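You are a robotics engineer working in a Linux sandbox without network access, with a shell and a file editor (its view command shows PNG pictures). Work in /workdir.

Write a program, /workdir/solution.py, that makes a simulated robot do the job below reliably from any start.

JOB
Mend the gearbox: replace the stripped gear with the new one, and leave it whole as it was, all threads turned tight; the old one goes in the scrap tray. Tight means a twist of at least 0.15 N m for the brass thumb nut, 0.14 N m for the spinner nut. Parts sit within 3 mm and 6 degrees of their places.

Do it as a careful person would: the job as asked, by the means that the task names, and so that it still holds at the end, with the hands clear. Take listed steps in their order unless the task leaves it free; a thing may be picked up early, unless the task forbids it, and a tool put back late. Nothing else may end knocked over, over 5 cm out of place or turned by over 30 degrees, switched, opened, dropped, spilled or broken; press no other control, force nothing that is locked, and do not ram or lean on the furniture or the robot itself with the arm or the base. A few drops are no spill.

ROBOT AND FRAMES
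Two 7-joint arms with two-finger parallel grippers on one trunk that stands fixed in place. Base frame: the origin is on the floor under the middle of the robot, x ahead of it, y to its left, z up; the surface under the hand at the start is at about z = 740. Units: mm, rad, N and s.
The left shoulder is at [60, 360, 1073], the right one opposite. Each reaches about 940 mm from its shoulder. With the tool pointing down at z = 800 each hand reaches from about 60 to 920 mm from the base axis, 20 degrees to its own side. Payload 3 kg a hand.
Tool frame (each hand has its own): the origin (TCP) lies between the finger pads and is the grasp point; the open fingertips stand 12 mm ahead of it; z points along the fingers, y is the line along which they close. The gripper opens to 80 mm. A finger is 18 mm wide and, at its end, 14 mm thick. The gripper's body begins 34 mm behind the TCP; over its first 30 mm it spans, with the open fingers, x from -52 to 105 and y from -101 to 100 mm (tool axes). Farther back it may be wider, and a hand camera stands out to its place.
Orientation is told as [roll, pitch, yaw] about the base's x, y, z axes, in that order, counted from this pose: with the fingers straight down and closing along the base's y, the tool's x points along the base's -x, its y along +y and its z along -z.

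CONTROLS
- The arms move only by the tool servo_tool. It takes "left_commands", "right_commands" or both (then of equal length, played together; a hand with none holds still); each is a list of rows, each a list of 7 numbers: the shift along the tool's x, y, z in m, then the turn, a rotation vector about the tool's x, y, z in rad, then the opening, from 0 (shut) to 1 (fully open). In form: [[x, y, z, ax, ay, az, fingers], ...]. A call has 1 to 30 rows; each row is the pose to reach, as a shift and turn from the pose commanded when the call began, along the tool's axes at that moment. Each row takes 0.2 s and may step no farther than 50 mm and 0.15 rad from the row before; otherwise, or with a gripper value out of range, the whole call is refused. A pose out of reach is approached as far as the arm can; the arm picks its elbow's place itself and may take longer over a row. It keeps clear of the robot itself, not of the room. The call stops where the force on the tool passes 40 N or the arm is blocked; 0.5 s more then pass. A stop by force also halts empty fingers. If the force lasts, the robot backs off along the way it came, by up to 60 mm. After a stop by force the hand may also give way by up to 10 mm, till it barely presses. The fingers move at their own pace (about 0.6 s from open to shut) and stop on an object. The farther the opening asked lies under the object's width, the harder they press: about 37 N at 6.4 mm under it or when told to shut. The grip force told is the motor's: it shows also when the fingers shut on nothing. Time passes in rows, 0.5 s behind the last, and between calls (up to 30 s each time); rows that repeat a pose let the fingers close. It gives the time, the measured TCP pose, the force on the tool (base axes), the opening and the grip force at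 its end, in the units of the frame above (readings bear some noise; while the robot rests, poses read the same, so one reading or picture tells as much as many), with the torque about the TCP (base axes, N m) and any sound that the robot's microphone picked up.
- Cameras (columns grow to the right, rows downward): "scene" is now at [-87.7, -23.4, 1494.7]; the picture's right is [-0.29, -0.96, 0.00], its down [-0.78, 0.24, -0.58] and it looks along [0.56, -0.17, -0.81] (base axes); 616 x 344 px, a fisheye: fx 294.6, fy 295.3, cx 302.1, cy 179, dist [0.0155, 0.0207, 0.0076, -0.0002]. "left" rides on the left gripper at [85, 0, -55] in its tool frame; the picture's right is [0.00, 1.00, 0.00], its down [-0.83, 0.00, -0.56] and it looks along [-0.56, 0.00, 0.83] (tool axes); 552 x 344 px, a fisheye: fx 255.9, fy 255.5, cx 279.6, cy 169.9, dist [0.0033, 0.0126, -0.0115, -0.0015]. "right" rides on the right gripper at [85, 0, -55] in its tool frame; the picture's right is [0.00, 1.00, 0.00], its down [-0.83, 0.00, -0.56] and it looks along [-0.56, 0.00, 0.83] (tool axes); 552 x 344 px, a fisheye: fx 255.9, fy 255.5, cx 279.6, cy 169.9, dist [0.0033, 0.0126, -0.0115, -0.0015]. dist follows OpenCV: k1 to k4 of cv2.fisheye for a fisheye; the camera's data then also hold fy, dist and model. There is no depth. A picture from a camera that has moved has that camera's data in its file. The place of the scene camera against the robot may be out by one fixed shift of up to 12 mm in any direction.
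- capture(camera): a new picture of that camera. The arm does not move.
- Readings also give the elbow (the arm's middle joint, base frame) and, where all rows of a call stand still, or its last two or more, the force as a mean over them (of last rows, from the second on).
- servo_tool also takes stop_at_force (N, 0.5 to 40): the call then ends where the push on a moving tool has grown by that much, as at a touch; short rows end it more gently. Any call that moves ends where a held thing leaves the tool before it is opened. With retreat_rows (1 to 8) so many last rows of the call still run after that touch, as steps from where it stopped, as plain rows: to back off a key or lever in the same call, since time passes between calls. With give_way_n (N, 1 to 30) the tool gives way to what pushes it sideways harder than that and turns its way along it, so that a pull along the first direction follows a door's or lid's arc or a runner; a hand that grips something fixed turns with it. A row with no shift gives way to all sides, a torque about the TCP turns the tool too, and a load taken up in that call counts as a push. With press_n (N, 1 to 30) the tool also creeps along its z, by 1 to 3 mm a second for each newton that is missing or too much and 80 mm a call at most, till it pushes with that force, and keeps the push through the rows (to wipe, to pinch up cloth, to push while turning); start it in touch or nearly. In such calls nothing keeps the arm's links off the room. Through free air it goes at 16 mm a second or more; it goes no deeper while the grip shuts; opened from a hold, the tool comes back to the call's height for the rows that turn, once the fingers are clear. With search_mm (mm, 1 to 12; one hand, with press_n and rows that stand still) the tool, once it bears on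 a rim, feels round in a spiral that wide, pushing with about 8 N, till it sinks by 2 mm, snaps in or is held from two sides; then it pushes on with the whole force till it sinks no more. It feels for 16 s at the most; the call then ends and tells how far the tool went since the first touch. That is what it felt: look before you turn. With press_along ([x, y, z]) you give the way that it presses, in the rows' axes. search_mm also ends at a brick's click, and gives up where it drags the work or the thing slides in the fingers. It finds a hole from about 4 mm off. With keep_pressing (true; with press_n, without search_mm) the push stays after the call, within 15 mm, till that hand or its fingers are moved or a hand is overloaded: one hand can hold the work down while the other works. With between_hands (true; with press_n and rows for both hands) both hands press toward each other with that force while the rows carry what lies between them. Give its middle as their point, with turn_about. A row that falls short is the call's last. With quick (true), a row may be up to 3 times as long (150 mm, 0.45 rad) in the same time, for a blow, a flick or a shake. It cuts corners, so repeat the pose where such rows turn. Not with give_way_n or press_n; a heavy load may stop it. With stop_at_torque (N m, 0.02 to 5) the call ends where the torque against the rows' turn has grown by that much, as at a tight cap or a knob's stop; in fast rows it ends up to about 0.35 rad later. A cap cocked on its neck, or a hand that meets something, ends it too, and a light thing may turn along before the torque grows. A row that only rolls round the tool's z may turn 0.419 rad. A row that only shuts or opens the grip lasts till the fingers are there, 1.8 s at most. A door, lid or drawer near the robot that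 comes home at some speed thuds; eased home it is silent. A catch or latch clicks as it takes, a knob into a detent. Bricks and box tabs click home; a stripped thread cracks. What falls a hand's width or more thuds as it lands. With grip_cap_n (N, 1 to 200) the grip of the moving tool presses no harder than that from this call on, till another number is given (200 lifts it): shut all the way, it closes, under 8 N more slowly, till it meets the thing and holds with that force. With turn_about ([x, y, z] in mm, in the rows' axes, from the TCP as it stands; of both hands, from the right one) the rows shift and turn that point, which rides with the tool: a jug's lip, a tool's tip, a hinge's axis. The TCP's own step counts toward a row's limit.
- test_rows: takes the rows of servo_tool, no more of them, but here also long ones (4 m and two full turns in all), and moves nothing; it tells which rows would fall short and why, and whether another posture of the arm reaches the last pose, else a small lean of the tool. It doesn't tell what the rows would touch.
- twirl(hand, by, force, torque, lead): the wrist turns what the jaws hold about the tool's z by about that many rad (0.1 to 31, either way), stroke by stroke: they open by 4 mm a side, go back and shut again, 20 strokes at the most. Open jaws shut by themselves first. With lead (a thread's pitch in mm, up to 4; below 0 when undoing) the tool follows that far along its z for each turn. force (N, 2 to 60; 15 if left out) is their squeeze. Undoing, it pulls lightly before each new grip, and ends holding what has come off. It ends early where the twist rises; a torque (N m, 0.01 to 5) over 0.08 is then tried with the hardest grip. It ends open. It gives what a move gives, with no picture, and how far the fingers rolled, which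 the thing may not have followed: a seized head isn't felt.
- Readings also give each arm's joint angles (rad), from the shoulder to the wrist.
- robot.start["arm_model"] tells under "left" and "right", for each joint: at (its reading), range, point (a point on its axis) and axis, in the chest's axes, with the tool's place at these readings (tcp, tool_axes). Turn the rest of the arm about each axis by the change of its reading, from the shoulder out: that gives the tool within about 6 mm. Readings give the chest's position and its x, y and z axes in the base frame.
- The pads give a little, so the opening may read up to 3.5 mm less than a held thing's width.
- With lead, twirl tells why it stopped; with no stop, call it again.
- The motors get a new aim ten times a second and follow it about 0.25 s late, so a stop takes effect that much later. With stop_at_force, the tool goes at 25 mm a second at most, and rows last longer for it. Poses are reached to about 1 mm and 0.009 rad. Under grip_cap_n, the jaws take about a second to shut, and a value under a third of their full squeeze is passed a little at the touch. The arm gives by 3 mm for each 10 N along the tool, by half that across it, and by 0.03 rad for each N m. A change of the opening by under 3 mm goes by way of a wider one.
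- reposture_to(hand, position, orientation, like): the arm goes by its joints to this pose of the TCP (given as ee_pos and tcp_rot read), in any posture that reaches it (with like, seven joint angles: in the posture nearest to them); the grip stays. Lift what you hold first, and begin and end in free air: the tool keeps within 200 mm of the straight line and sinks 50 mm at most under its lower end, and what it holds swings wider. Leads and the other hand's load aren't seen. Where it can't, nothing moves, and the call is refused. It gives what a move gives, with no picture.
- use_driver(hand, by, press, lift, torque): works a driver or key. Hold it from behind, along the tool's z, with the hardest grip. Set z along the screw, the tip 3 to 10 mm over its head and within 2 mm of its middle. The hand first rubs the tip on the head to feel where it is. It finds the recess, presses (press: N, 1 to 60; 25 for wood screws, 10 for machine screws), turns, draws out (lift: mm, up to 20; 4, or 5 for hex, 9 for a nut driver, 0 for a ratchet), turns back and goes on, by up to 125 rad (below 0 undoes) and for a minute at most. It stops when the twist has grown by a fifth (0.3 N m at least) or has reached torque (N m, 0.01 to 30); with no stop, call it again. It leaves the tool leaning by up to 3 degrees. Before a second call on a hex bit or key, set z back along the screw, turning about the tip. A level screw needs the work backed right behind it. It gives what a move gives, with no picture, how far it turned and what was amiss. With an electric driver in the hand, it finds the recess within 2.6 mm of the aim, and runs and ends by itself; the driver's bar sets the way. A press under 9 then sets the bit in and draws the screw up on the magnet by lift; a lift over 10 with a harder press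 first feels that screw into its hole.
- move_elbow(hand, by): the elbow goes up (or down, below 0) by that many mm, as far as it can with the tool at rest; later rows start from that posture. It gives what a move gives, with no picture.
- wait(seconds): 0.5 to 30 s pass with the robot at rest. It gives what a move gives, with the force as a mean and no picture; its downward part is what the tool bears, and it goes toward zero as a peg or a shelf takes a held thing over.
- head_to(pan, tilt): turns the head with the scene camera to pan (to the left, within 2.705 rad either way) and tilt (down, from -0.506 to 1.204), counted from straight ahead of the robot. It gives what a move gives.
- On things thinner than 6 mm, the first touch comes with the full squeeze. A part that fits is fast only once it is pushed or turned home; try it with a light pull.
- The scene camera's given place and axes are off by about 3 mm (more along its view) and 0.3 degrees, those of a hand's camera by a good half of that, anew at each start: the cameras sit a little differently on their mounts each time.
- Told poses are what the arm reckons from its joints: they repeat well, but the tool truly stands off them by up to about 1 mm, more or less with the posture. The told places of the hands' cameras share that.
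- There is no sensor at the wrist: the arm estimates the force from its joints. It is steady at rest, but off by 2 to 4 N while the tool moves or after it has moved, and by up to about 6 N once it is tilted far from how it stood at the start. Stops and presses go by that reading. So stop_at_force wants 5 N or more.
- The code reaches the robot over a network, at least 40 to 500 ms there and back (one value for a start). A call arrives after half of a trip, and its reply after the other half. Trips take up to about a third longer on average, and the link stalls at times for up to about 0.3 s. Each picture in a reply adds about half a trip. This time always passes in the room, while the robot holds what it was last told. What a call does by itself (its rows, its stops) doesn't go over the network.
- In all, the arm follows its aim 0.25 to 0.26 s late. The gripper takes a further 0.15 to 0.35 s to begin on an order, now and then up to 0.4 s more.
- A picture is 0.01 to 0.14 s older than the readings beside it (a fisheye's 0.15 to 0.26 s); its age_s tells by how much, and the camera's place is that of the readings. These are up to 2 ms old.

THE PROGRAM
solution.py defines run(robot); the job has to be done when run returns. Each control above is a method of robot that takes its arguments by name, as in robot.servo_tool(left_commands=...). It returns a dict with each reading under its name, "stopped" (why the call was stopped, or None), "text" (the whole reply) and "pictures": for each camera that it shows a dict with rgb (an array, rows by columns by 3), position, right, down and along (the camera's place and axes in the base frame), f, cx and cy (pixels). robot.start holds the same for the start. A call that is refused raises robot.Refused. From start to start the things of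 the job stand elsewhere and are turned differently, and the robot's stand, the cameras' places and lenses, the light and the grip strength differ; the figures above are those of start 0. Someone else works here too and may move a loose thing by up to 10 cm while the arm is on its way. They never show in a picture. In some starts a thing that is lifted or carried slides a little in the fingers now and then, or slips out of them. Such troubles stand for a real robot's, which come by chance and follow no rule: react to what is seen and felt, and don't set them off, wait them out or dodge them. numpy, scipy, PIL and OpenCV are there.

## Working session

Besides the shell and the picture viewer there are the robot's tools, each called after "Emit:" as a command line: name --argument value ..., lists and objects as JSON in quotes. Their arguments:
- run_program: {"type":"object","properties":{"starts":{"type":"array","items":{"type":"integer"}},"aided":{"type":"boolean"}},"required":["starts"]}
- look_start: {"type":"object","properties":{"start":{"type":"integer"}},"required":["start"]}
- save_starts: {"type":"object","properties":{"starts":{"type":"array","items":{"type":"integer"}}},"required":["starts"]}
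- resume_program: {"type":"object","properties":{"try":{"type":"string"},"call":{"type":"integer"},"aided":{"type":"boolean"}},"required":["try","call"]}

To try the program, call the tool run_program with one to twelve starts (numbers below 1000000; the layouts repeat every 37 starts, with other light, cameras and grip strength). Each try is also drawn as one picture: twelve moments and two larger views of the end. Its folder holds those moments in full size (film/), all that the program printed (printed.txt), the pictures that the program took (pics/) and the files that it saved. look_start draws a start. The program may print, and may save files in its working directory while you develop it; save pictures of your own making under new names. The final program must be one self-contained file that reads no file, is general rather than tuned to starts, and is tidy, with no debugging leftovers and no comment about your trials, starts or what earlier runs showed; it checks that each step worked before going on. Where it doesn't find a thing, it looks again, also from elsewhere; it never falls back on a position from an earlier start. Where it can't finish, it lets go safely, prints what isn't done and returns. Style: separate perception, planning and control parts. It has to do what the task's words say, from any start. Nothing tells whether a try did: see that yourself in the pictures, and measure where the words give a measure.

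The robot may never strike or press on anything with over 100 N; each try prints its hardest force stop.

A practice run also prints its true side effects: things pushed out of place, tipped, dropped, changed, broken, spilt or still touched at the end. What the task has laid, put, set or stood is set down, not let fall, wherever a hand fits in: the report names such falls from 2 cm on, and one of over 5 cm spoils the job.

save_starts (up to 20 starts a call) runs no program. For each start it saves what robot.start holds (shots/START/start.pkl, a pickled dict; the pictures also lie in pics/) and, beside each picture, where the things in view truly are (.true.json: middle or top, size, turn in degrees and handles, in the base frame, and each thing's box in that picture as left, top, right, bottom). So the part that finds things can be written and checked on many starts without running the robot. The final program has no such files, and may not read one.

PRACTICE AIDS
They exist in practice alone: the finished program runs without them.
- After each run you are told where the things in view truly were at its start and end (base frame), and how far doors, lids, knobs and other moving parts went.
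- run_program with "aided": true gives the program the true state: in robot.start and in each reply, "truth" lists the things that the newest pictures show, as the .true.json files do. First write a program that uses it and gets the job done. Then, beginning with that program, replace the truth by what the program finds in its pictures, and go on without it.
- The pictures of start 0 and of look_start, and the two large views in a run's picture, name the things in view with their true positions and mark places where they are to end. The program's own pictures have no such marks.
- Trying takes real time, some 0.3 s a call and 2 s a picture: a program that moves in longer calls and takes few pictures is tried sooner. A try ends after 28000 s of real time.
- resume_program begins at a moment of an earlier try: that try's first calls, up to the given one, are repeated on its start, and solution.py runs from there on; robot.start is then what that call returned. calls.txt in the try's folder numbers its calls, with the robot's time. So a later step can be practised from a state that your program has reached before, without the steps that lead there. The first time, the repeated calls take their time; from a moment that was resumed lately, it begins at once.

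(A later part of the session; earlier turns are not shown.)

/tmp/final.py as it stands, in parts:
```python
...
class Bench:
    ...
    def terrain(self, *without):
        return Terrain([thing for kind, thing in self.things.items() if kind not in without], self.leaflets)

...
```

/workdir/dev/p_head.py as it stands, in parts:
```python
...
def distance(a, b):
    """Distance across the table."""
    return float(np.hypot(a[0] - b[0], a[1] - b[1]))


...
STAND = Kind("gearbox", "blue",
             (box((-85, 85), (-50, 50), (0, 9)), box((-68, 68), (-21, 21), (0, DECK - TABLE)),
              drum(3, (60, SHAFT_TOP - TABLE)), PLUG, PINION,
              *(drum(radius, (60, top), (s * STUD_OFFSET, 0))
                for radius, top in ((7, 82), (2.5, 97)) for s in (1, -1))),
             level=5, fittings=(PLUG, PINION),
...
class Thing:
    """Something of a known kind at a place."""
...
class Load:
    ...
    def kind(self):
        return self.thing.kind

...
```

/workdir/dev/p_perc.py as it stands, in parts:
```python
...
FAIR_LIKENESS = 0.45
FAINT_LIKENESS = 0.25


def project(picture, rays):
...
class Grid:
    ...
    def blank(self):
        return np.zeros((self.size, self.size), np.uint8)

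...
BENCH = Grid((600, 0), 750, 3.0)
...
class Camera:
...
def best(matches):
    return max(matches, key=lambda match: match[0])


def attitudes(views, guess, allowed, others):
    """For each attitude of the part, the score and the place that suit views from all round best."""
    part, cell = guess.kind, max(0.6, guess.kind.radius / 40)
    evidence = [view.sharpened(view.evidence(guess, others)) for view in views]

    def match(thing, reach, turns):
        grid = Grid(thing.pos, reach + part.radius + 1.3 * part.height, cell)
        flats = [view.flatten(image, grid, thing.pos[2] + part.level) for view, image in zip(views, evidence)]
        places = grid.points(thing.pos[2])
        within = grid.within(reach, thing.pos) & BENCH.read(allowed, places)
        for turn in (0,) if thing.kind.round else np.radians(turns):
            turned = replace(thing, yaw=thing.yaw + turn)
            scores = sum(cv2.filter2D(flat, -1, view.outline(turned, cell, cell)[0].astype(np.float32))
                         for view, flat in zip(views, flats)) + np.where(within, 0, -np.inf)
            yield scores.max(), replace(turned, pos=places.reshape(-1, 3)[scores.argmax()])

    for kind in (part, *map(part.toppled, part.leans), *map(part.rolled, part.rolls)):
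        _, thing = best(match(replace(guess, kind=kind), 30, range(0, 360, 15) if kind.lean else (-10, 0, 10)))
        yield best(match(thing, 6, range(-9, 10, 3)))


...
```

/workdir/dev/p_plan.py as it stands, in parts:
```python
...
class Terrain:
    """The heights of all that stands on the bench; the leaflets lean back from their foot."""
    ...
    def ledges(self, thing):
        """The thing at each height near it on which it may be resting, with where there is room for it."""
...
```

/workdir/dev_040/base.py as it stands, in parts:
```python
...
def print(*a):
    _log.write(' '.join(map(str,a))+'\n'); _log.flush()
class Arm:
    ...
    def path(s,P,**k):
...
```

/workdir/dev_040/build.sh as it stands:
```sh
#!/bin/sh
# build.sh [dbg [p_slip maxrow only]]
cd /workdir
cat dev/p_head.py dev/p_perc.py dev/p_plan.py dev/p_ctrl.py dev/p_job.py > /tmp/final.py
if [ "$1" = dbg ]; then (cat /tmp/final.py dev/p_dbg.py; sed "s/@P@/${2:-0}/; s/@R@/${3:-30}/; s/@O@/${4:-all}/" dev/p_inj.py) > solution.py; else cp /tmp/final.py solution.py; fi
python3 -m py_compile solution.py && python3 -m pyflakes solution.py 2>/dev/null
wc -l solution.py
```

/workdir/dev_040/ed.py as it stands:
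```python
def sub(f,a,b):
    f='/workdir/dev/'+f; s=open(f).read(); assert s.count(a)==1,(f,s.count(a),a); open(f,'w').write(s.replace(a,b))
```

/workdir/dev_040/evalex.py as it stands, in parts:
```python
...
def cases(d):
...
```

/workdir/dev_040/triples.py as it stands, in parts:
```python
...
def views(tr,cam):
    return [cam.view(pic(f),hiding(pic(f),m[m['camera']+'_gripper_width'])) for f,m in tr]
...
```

```bash
cd /workdir && cat > /tmp/ratio.py <<'E'
import sys; sys.path.insert(0,'/workdir/dev')
from evalex import *
for d in sys.argv[1:]:
  for i,l,part,g,me,rest,tr,cam in cases(d):
    if not part.round or distance(me['centre'],g)>30: continue
    guess=Thing(part,g,0); terrain=Terrain(rest,BENCH.blank())
    others=[t for t in rest if t.kind.width or t.kind is STAND]
    V=views(tr,cam); G=[*terrain.ledges(guess)]
    S=[best(x) for x in zip(*(attitudes(V,gs,al,others) for gs,al in G))]
    top=max(s for s,t in S)
    print(d[5:],i,part.name[:9],'true',me['tilt'],[(round(np.degrees(t.kind.lean)),round(float(s/top),3)) for s,t in S],flush=True)
E
ls -d runs/0[2-3]* | head -50 | tr '\n' ' '; (python3 /tmp/ratio.py runs/035_start1[1-5]* > /tmp/ra1.txt & python3 /tmp/ratio.py runs/035_start1[6-9]* runs/035_start94 runs/041_start{185,193,197,198,201} > /tmp/ra2.txt; wait); cat /tmp/ra?.txt | sed -E 's/first thu|second th/nut/; s/ gear//' | sort -k3,3 -k5,5n | cut -c1-130
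```

```text
runs/020_start0 runs/020_start1 runs/020_start10 runs/020_start11 runs/020_start14 runs/020_start16 runs/020_start19 runs/020_start22 runs/020_start3 runs/020_start4 runs/020_start7 runs/020_start9 runs/021_start0 runs/021_start3 runs/022_start0 runs/022_start10 runs/022_start12 runs/022_start13 runs/022_start17 runs/022_start2 runs/022_start20 runs/022_start23 runs/022_start25 runs/022_start3 runs/022_start5 runs/022_start8 runs/023_start0 runs/023_start10 runs/023_start13 runs/023_start15 runs/023_start18 runs/023_start2 runs/023_start21 runs/023_start24 runs/023_start25 runs/023_start3 runs/023_start5 runs/023_start6 runs/024_start25 runs/025_start100 runs/025_start75 runs/025_start78 runs/025_start81 runs/025_start83 runs/025_start85 runs/025_start88 runs/025_start90 runs/025_start93 runs/025_start94 runs/025_start96 035_start116 5 new true 0 [(0, 1.0), (119, 0.471)]
035_start116 6 new true 0 [(0, 1.0), (119, 0.474)]
035_start94 10 new true 0 [(0, 1.0), (119, 0.617)]
035_start94 11 new true 0 [(0, 1.0), (119, 0.456)]
035_start94 12 new true 0 [(0, 1.0), (119, 0.59)]
035_start116 4 new true 117 [(0, 0.55), (119, 1.0)]
035_start116 0 nut true 0 [(0, 1.0), (52, 0.895), (90, 0.871), (180, 0.879)]
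035_start148 5 nut true 0 [(0, 1.0), (52, 0.898), (90, 0.89), (180, 0.857)]
035_start152 0 nut true 0 [(0, 1.0), (52, 0.883), (90, 0.878), (180, 0.849)]
035_start154 3 nut true 0 [(0, 1.0), (52, 0.894), (90, 0.878), (180, 0.816)]
035_start154 4 nut true 0 [(0, 1.0), (52, 0.904), (90, 0.9), (180, 0.799)]
035_start156 0 nut true 0 [(0, 1.0), (52, 0.921), (90, 0.938), (180, 0.716)]
035_start156 2 nut true 0 [(0, 1.0), (52, 0.91), (90, 0.919), (180, 0.752)]
035_start156 6 nut true 0 [(0, 1.0), (52, 0.946), (90, 0.964), (180, 0.693)]
035_start158 0 nut true 0 [(0, 1.0), (52, 0.898), (90, 0.898), (180, 0.785)]
035_start158 2 nut true 0 [(0, 1.0), (52, 0.893), (90, 0.887), (180, 0.804)]
035_start158 3 nut true 0 [(0, 1.0), (52, 0.851), (90, 0.842), (180, 0.865)]
035_start161 2 nut true 0 [(0, 1.0), (52, 0.899), (90, 0.868), (180, 0.932)]
035_start164 2 nut true 0 [(0, 1.0), (52, 0.861), (90, 0.831), (180, 0.95)]
035_start164 3 nut true 0 [(0, 1.0), (52, 0.854), (90, 0.834), (180, 0.934)]
035_start164 4 nut true 0 [(0, 1.0), (52, 0.912), (90, 0.894), (180, 0.83)]
035_start164 5 nut true 0 [(0, 1.0), (52, 0.911), (90, 0.896), (180, 0.831)]
035_start164 6 nut true 0 [(0, 1.0), (52, 0.906), (90, 0.888), (180, 0.843)]
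035_start169 1 nut true 0 [(0, 1.0), (52, 0.894), (90, 0.884), (180, 0.845)]
035_start173 1 nut true 0 [(0, 1.0), (52, 0.888), (90, 0.874), (180, 0.836)]
035_start94 8 nut true 0 [(0, 1.0), (52, 0.918), (90, 0.901), (180, 0.866)]
035_start94 9 nut true 0 [(0, 1.0), (52, 0.91), (90, 0.895), (180, 0.837)]
041_start185 0 nut true 0 [(0, 0.988), (52, 1.0), (90, 0.962), (180, 0.849)]
041_start185 10 nut true 0 [(0, 0.974), (52, 1.0), (90, 0.984), (180, 0.939)]
041_start185 12 nut true 0 [(0, 1.0), (52, 0.957), (90, 0.928), (180, 0.848)]
041_start185 2 nut true 0 [(0, 1.0), (52, 0.932), (90, 0.903), (180, 0.861)]
041_start185 3 nut true 0 [(0, 1.0), (52, 0.862), (90, 0.839), (180, 0.937)]
041_start185 4 nut true 0 [(0, 0.975), (52, 0.992), (90, 1.0), (180, 0.761)]
041_start185 5 nut true 0 [(0, 1.0), (52, 0.893), (90, 0.877), (180, 0.895)]
041_start185 9 nut true 0 [(0, 1.0), (52, 0.94), (90, 0.934), (180, 0.744)]
041_start193 2 nut true 0 [(0, 1.0), (52, 0.889), (90, 0.891), (180, 0.786)]
041_start197 0 nut true 0 [(0, 1.0), (52, 0.906), (90, 0.88), (180, 0.854)]
041_start198 0 nut true 0 [(0, 1.0), (52, 0.932), (90, 0.94), (180, 0.705)]
041_start185 8 nut true 50 [(0, 0.826), (52, 1.0), (90, 0.913), (180, 0.667)]
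035_start94 7 nut true 51 [(0, 0.817), (52, 1.0), (90, 0.865), (180, 0.882)]
035_start156 5 nut true 90 [(0, 0.755), (52, 0.955), (90, 1.0), (180, 0.437)]
035_start158 1 nut true 90 [(0, 0.798), (52, 0.954), (90, 1.0), (180, 0.534)]
035_start94 4 nut true 90 [(0, 0.789), (52, 0.911), (90, 1.0), (180, 0.6)]
035_start94 6 nut true 90 [(0, 0.743), (52, 0.856), (90, 1.0), (180, 0.465)]
041_start185 1 nut true 90 [(0, 0.762), (52, 0.897), (90, 1.0), (180, 0.445)]
041_start185 11 nut true 90 [(0, 0.784), (52, 0.958), (90, 1.0), (180, 0.573)]
041_start185 7 nut true 90 [(0, 0.757), (52, 0.942), (90, 1.0), (180, 0.491)]
035_start156 3 nut true 156 [(0, 0.924), (52, 0.997), (90, 1.0), (180, 0.769)]
035_start156 4 nut true 180 [(0, 0.737), (52, 0.69), (90, 0.617), (180, 1.0)]
035_start94 3 nut true 180 [(0, 0.664), (52, 0.62), (90, 0.537), (180, 1.0)]
035_start94 5 nut true 180 [(0, 0.667), (52, 0.618), (90, 0.532), (180, 1.0)]
041_start185 6 nut true 180 [(0, 0.77), (52, 0.729), (90, 0.67), (180, 1.0)]
035_start148 0 spinner n true 0 [(0, 1.0), (32, 0.819), (90, 0.905), (115, 0.983)]
035_start148 1 spinner n true 0 [(0, 1.0), (32, 0.829), (90, 0.775), (115, 0.836)]
035_start148 2 spinner n true 0 [(0, 1.0), (32, 0.815), (90, 0.769), (115, 0.82)]
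035_start150 0 spinner n true 0 [(0, 1.0), (32, 0.872), (90, 0.578), (115, 0.607)]
035_start156 19 spinner n true 0 [(0, 1.0), (32, 0.967), (90, 0.384), (115, 0.507)]
035_start156 22 spinner n true 0 [(0, 1.0), (32, 0.829), (90, 0.579), (115, 0.627)]
035_start156 26 spinner n true 0 [(0, 1.0), (32, 0.889), (90, 0.497), (115, 0.563)]
035_start156 33 spinner n true 0 [(0, 1.0), (32, 0.859), (90, 0.556), (115, 0.631)]
035_start156 9 spinner n true 0 [(0, 1.0), (32, 0.899), (90, 0.365), (115, 0.455)]
035_start164 0 spinner n true 0 [(0, 1.0), (32, 0.862), (90, 0.643), (115, 0.745)]
035_start173 0 spinner n true 0 [(0, 1.0), (32, 0.865), (90, 0.622), (115, 0.653)]
041_start198 1 spinner n true 0 [(0, 1.0), (32, 0.85), (90, 0.72), (115, 0.758)]
035_start116 3 stripped  true 0 [(0, 1.0), (119, 0.446)]
035_start150 1 stripped  true 0 [(0, 1.0), (119, 0.592)]
035_start150 2 stripped  true 0 [(0, 1.0), (119, 0.597)]
035_start152 1 stripped  true 0 [(0, 1.0), (119, 0.451)]
035_start152 2 stripped  true 0 [(0, 1.0), (119, 0.454)]
035_start152 3 stripped  true 0 [(0, 1.0), (119, 0.452)]
035_start152 4 stripped  true 0 [(0, 1.0), (119, 0.453)]
035_start169 2 stripped  true 0 [(0, 1.0), (119, 0.448)]
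035_start169 3 stripped  true 0 [(0, 1.0), (119, 0.459)]
035_start169 4 stripped  true 0 [(0, 1.0), (119, 0.466)]
035_start169 5 stripped  true 0 [(0, 1.0), (119, 0.463)]
041_start201 0 stripped  true 0 [(0, 1.0), (119, 0.475)]
041_start201 1 stripped  true 0 [(0, 1.0), (119, 0.475)]
035_start116 1 stripped  true 56 [(0, 0.789), (119, 1.0)]
035_start116 2 stripped  true 56 [(0, 0.744), (119, 1.0)]
```

```bash
cd /workdir && L=$(for d in runs/02[2-9]_* runs/03[0-4]_* runs/03[6-9]_*; do [ -f $d/log.txt ] && grep -q "EXAMINE" $d/log.txt && [ -d $d/pics ] && echo $d; done); echo $L | wc -w; (for d in $(echo "$L" | awk 'NR%2==0'); do timeout 100 python3 /tmp/ratio.py $d 2>/dev/null; done > /tmp/rb1.txt & for d in $(echo "$L" | awk 'NR%2==1'); do timeout 100 python3 /tmp/ratio.py $d 2>/dev/null; done > /tmp/rb2.txt; wait); cat /tmp/rb?.txt | sed -E 's/first thu|second th/nut/; s/ gear//; s/spinner n/spinner/' | sort -k3,3 -k5,5n | grep -v 'true 0 \[(0, 1.0)' | cut -c1-130; cat /tmp/rb?.txt | wc -l
```

```text
37
029_start123 4 new true 13 [(0, 1.0), (119, 0.696)]
029_start135 3 nut true 0 [(0, 0.979), (52, 0.942), (90, 0.886), (180, 1.0)]
029_start114 8 nut true 50 [(0, 0.751), (52, 1.0), (90, 0.881), (180, 0.662)]
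029_start126 2 nut true 50 [(0, 0.92), (52, 1.0), (90, 0.948), (180, 0.82)]
029_start114 7 nut true 90 [(0, 0.806), (52, 0.951), (90, 1.0), (180, 0.602)]
029_start135 4 nut true 90 [(0, 0.901), (52, 1.0), (90, 0.981), (180, 0.724)]
029_start114 6 nut true 180 [(0, 0.731), (52, 0.678), (90, 0.613), (180, 1.0)]
029_start123 5 spinner true 113 [(0, 0.879), (32, 0.742), (90, 0.939), (115, 1.0)]
029_start123 0 spinner true 115 [(0, 1.0), (32, 0.933), (90, 0.868), (115, 0.954)]
029_start116 2 stripped  true 8 [(0, 1.0), (119, 0.522)]
029_start116 3 stripped  true 8 [(0, 1.0), (119, 0.518)]
029_start118 0 stripped  true 116 [(0, 0.416), (119, 1.0)]
029_start118 1 stripped  true 116 [(0, 0.434), (119, 1.0)]
029_start94 9 stripped  true 117 [(0, 0.607), (119, 1.0)]
90
```

```bash
cd /workdir && python3 - <<'E'
import sys; sys.path.insert(0,'/workdir/dev')
from ed import sub
sub('p_perc.py','''        yield best(match(thing, 6, range(-9, 10, 3)))
''','''        score, thing = best(match(thing, 6, range(-9, 10, 3)))
        yield score * (UPRIGHT_BONUS if kind is part else 1), thing
''')
sub('p_perc.py','''FAINT_LIKENESS = 0.25
''','''FAINT_LIKENESS = 0.25
UPRIGHT_BONUS = 1.04    # the outline of a toppled part has a turn to choose as well, which flatters it
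''')
E
python3 /tmp/r27c.py | tail -4 | head -2
(python3 dev/evalex.py runs/035_start1[1-5]* > /tmp/ex_b1.txt 2>&1 &  python3 dev/evalex.py runs/035_start1[6-9]* runs/035_start94 runs/041_start{185,193,197,198,201} > /tmp/ex_b2.txt 2>&1; wait); cat /tmp/ex_b?.txt | grep -c ^ok; grep -h -v ^ok /tmp/ex_b?.txt | cut -c1-150; python3 dev/evalm.py 'runs/035_*' 'runs/041_*' | cut -c1-150; sh dev/build.sh dbg 0.45 14 all
```

```text
0.9873644411563873 [706.2 476.8 749. ] 0.0 0.0
0.9380347728729248 [731.  470.6 749. ] 330.0 90.0
122
BAD  035_start116 1 stripped gear real was True 119 | lk 0.60 lean 119 err [-10.9   8.3  -9.9] dyaw -82 | true [617.0, -30.0, 776.0] 56 1s
BAD  035_start116 2 stripped gear real was True 119 | lk 0.61 lean 119 err [-10.    8.6  -9.9] dyaw -82 | true [617.0, -30.0, 776.0] 56 1s
BAD  035_start156 3 second thumb nut real was True 90 | lk 0.86 lean 90 err [0.2 0.1 0.5] dyaw 87 | true [689.0, 134.0, 751.0] 156 1s
BAD  035_start161 0 guard real was True 0 | lk 0.96 lean 0 err [-1.6  0.   0.8] dyaw -0 | true [768.0, 349.0, 759.0] 20 2s
BAD  035_start161 5 propeller real was True 0 | lk 0.88 lean 1 err [-2.9  9.5 -9.2] dyaw 0 | true [719.0, 335.0, 754.0] 0 2s
BAD  035_start161 6 propeller real was True 0 | lk 0.89 lean 1 err [-2.7  7.6 -8.1] dyaw 1 | true [719.0, 335.0, 754.0] 0 1s
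BAD  035_start161 7 propeller real was True 0 | lk 0.89 lean 0 err [-2.2  6.6 -7.8] dyaw 2 | true [719.0, 335.0, 754.0] 0 1s
035_start116 plain 0.78 [-2.3 -1.9] tray 0.78 [-2.3 -1.9] 0.2 | nuts 0.79 0.81 [-3.6 -1.3] span 110.0 yaw 0.5
035_start148 plain 0.79 [-2.3 -1.9] tray 0.79 [-2.3 -1.9] 0.7 | nuts 0.80 0.82 [-3.4 -1.6] span 110.5 yaw 0.2
035_start150 plain 0.79 [-2.3 -2.4] tray 0.79 [-2.3 -2.4] -0.3 | nuts 0.75 0.75 [-3.6 -2.1] span 110.5 yaw -0.0
035_start152 plain 0.78 [-2.8  0.5] tray 0.78 [-2.8  0.5] 0.7 | nuts 0.78 0.80 [-3.6  0.8] span 110.5 yaw 0.5
035_start154 plain 0.79 [-1.8 -1.6] tray 0.79 [-1.8 -1.6] -0.3 | nuts 0.77 0.81 [-3.1 -1.4] span 110.5 yaw -0.0
035_start156 plain 0.79 [-3.4 -0.8] tray 0.79 [-3.4 -0.8] 0.2 | nuts 0.78 0.78 [-3.4 -0.8] span 110.0 yaw 1.3
035_start158 plain 0.80 [-2.9 -0.5] tray 0.80 [-2.9 -0.5] 0.2 | nuts 0.79 0.78 [-3.5 -0.3] span 110.5 yaw -0.3
035_start161 plain 0.78 [-3.3 -0.5] tray 0.78 [-3.3 -0.5] -0.8 | nuts 0.79 0.77 [-4.8 -0.3] span 109.5 yaw -0.3
035_start164 plain 0.79 [-2.4 -0.5] tray 0.79 [-2.4 -0.5] 0.2 | nuts 0.79 0.79 [-3.4 -0.5] span 110.0 yaw 0.3
035_start169 plain 0.79 [-1.8 -2.6] tray 0.79 [-1.8 -2.4] 0.7 | nuts 0.76 0.80 [-2.6 -2.2] span 110.5 yaw 0.5
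035_start173 plain 0.65 [ -2.3 -18.4] tray 0.79 [-2.3  0.8] 0.2 | nuts 0.79 0.79 [-2.9  0.3] span 111.0 yaw 0.2
035_start94  plain 0.80 [-2.4  0.5] tray 0.80 [-2.4  0.5] 0.7 | nuts 0.77 0.76 [-3.1  0.8] span 110.5 yaw 1.0
041_start185 plain 0.79 [-2.4 -0.9] tray 0.79 [-2.4 -0.9] 0.7 | nuts 0.79 0.79 [-3.4 -0.9] span 110.0 yaw 0.2
041_start187 plain 0.78 [-2.9  1.1] tray 0.78 [-2.9  1.1] -0.3 | nuts 0.81 0.82 [-4.2  1.1] span 110.0 yaw -0.0
041_start193 plain 0.79 [ 0.1 -1.6] tray 0.79 [ 0.1 -1.6] -0.3 | nuts 0.83 0.83 [-0.2 -1.3] span 110.5 yaw -0.0
041_start194 plain 0.79 [-2.3 -1.1] tray 0.79 [-2.3 -1.3] 0.2 | nuts 0.84 0.83 [-3.1 -0.8] span 111.0 yaw 0.5
041_start197 plain 0.78 [-3.8  0.5] tray 0.78 [-3.8  0.5] -0.3 | nuts 0.70 0.71 [-5.1  0.5] span 109.0 yaw 0.5
041_start198 plain 0.79 [0.2 2.1] tray 0.79 [0.2 2.1] 0.2 | nuts 0.78 0.79 [-0.6  2.3] span 110.5 yaw 0.5
041_start201 plain 0.79 [-1.4 -0.4] tray 0.79 [-1.4 -0.4] 0.2 | nuts 0.77 0.79 [-1.8 -0.1] span 110.5 yaw 0.2
041_start202 plain 0.78 [-3.4 -2.6] tray 0.78 [-3.4 -2.4] -0.3 | nuts 0.78 0.75 [-3.9 -2.2] span 109.5 yaw -0.3
041_start206 plain 0.79 [-1.3 -1. ] tray 0.79 [-1.3 -1. ] 0.2 | nuts 0.78 0.77 [-1.9 -0.8] span 110.5 yaw 0.2
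041_start208 plain 0.80 [-0.8 -0.5] tray 0.80 [-0.8 -0.5] -0.3 | nuts 0.73 0.77 [-1.3 -0.3] span 111.5 yaw 0.2
041_start210 plain 0.68 [ -1.8 -20.7] tray 0.79 [-1.8  0.2] -0.3 | nuts 0.78 0.81 [-2.3 -0.6] span 110.5 yaw 0.8
041_start211 plain 0.79 [-1.8 -1.9] tray 0.79 [-1.8 -1.9] -0.3 | nuts 0.84 0.84 [-2.4 -1.4] span 111.0 yaw 0.2
2017 solution.py
```

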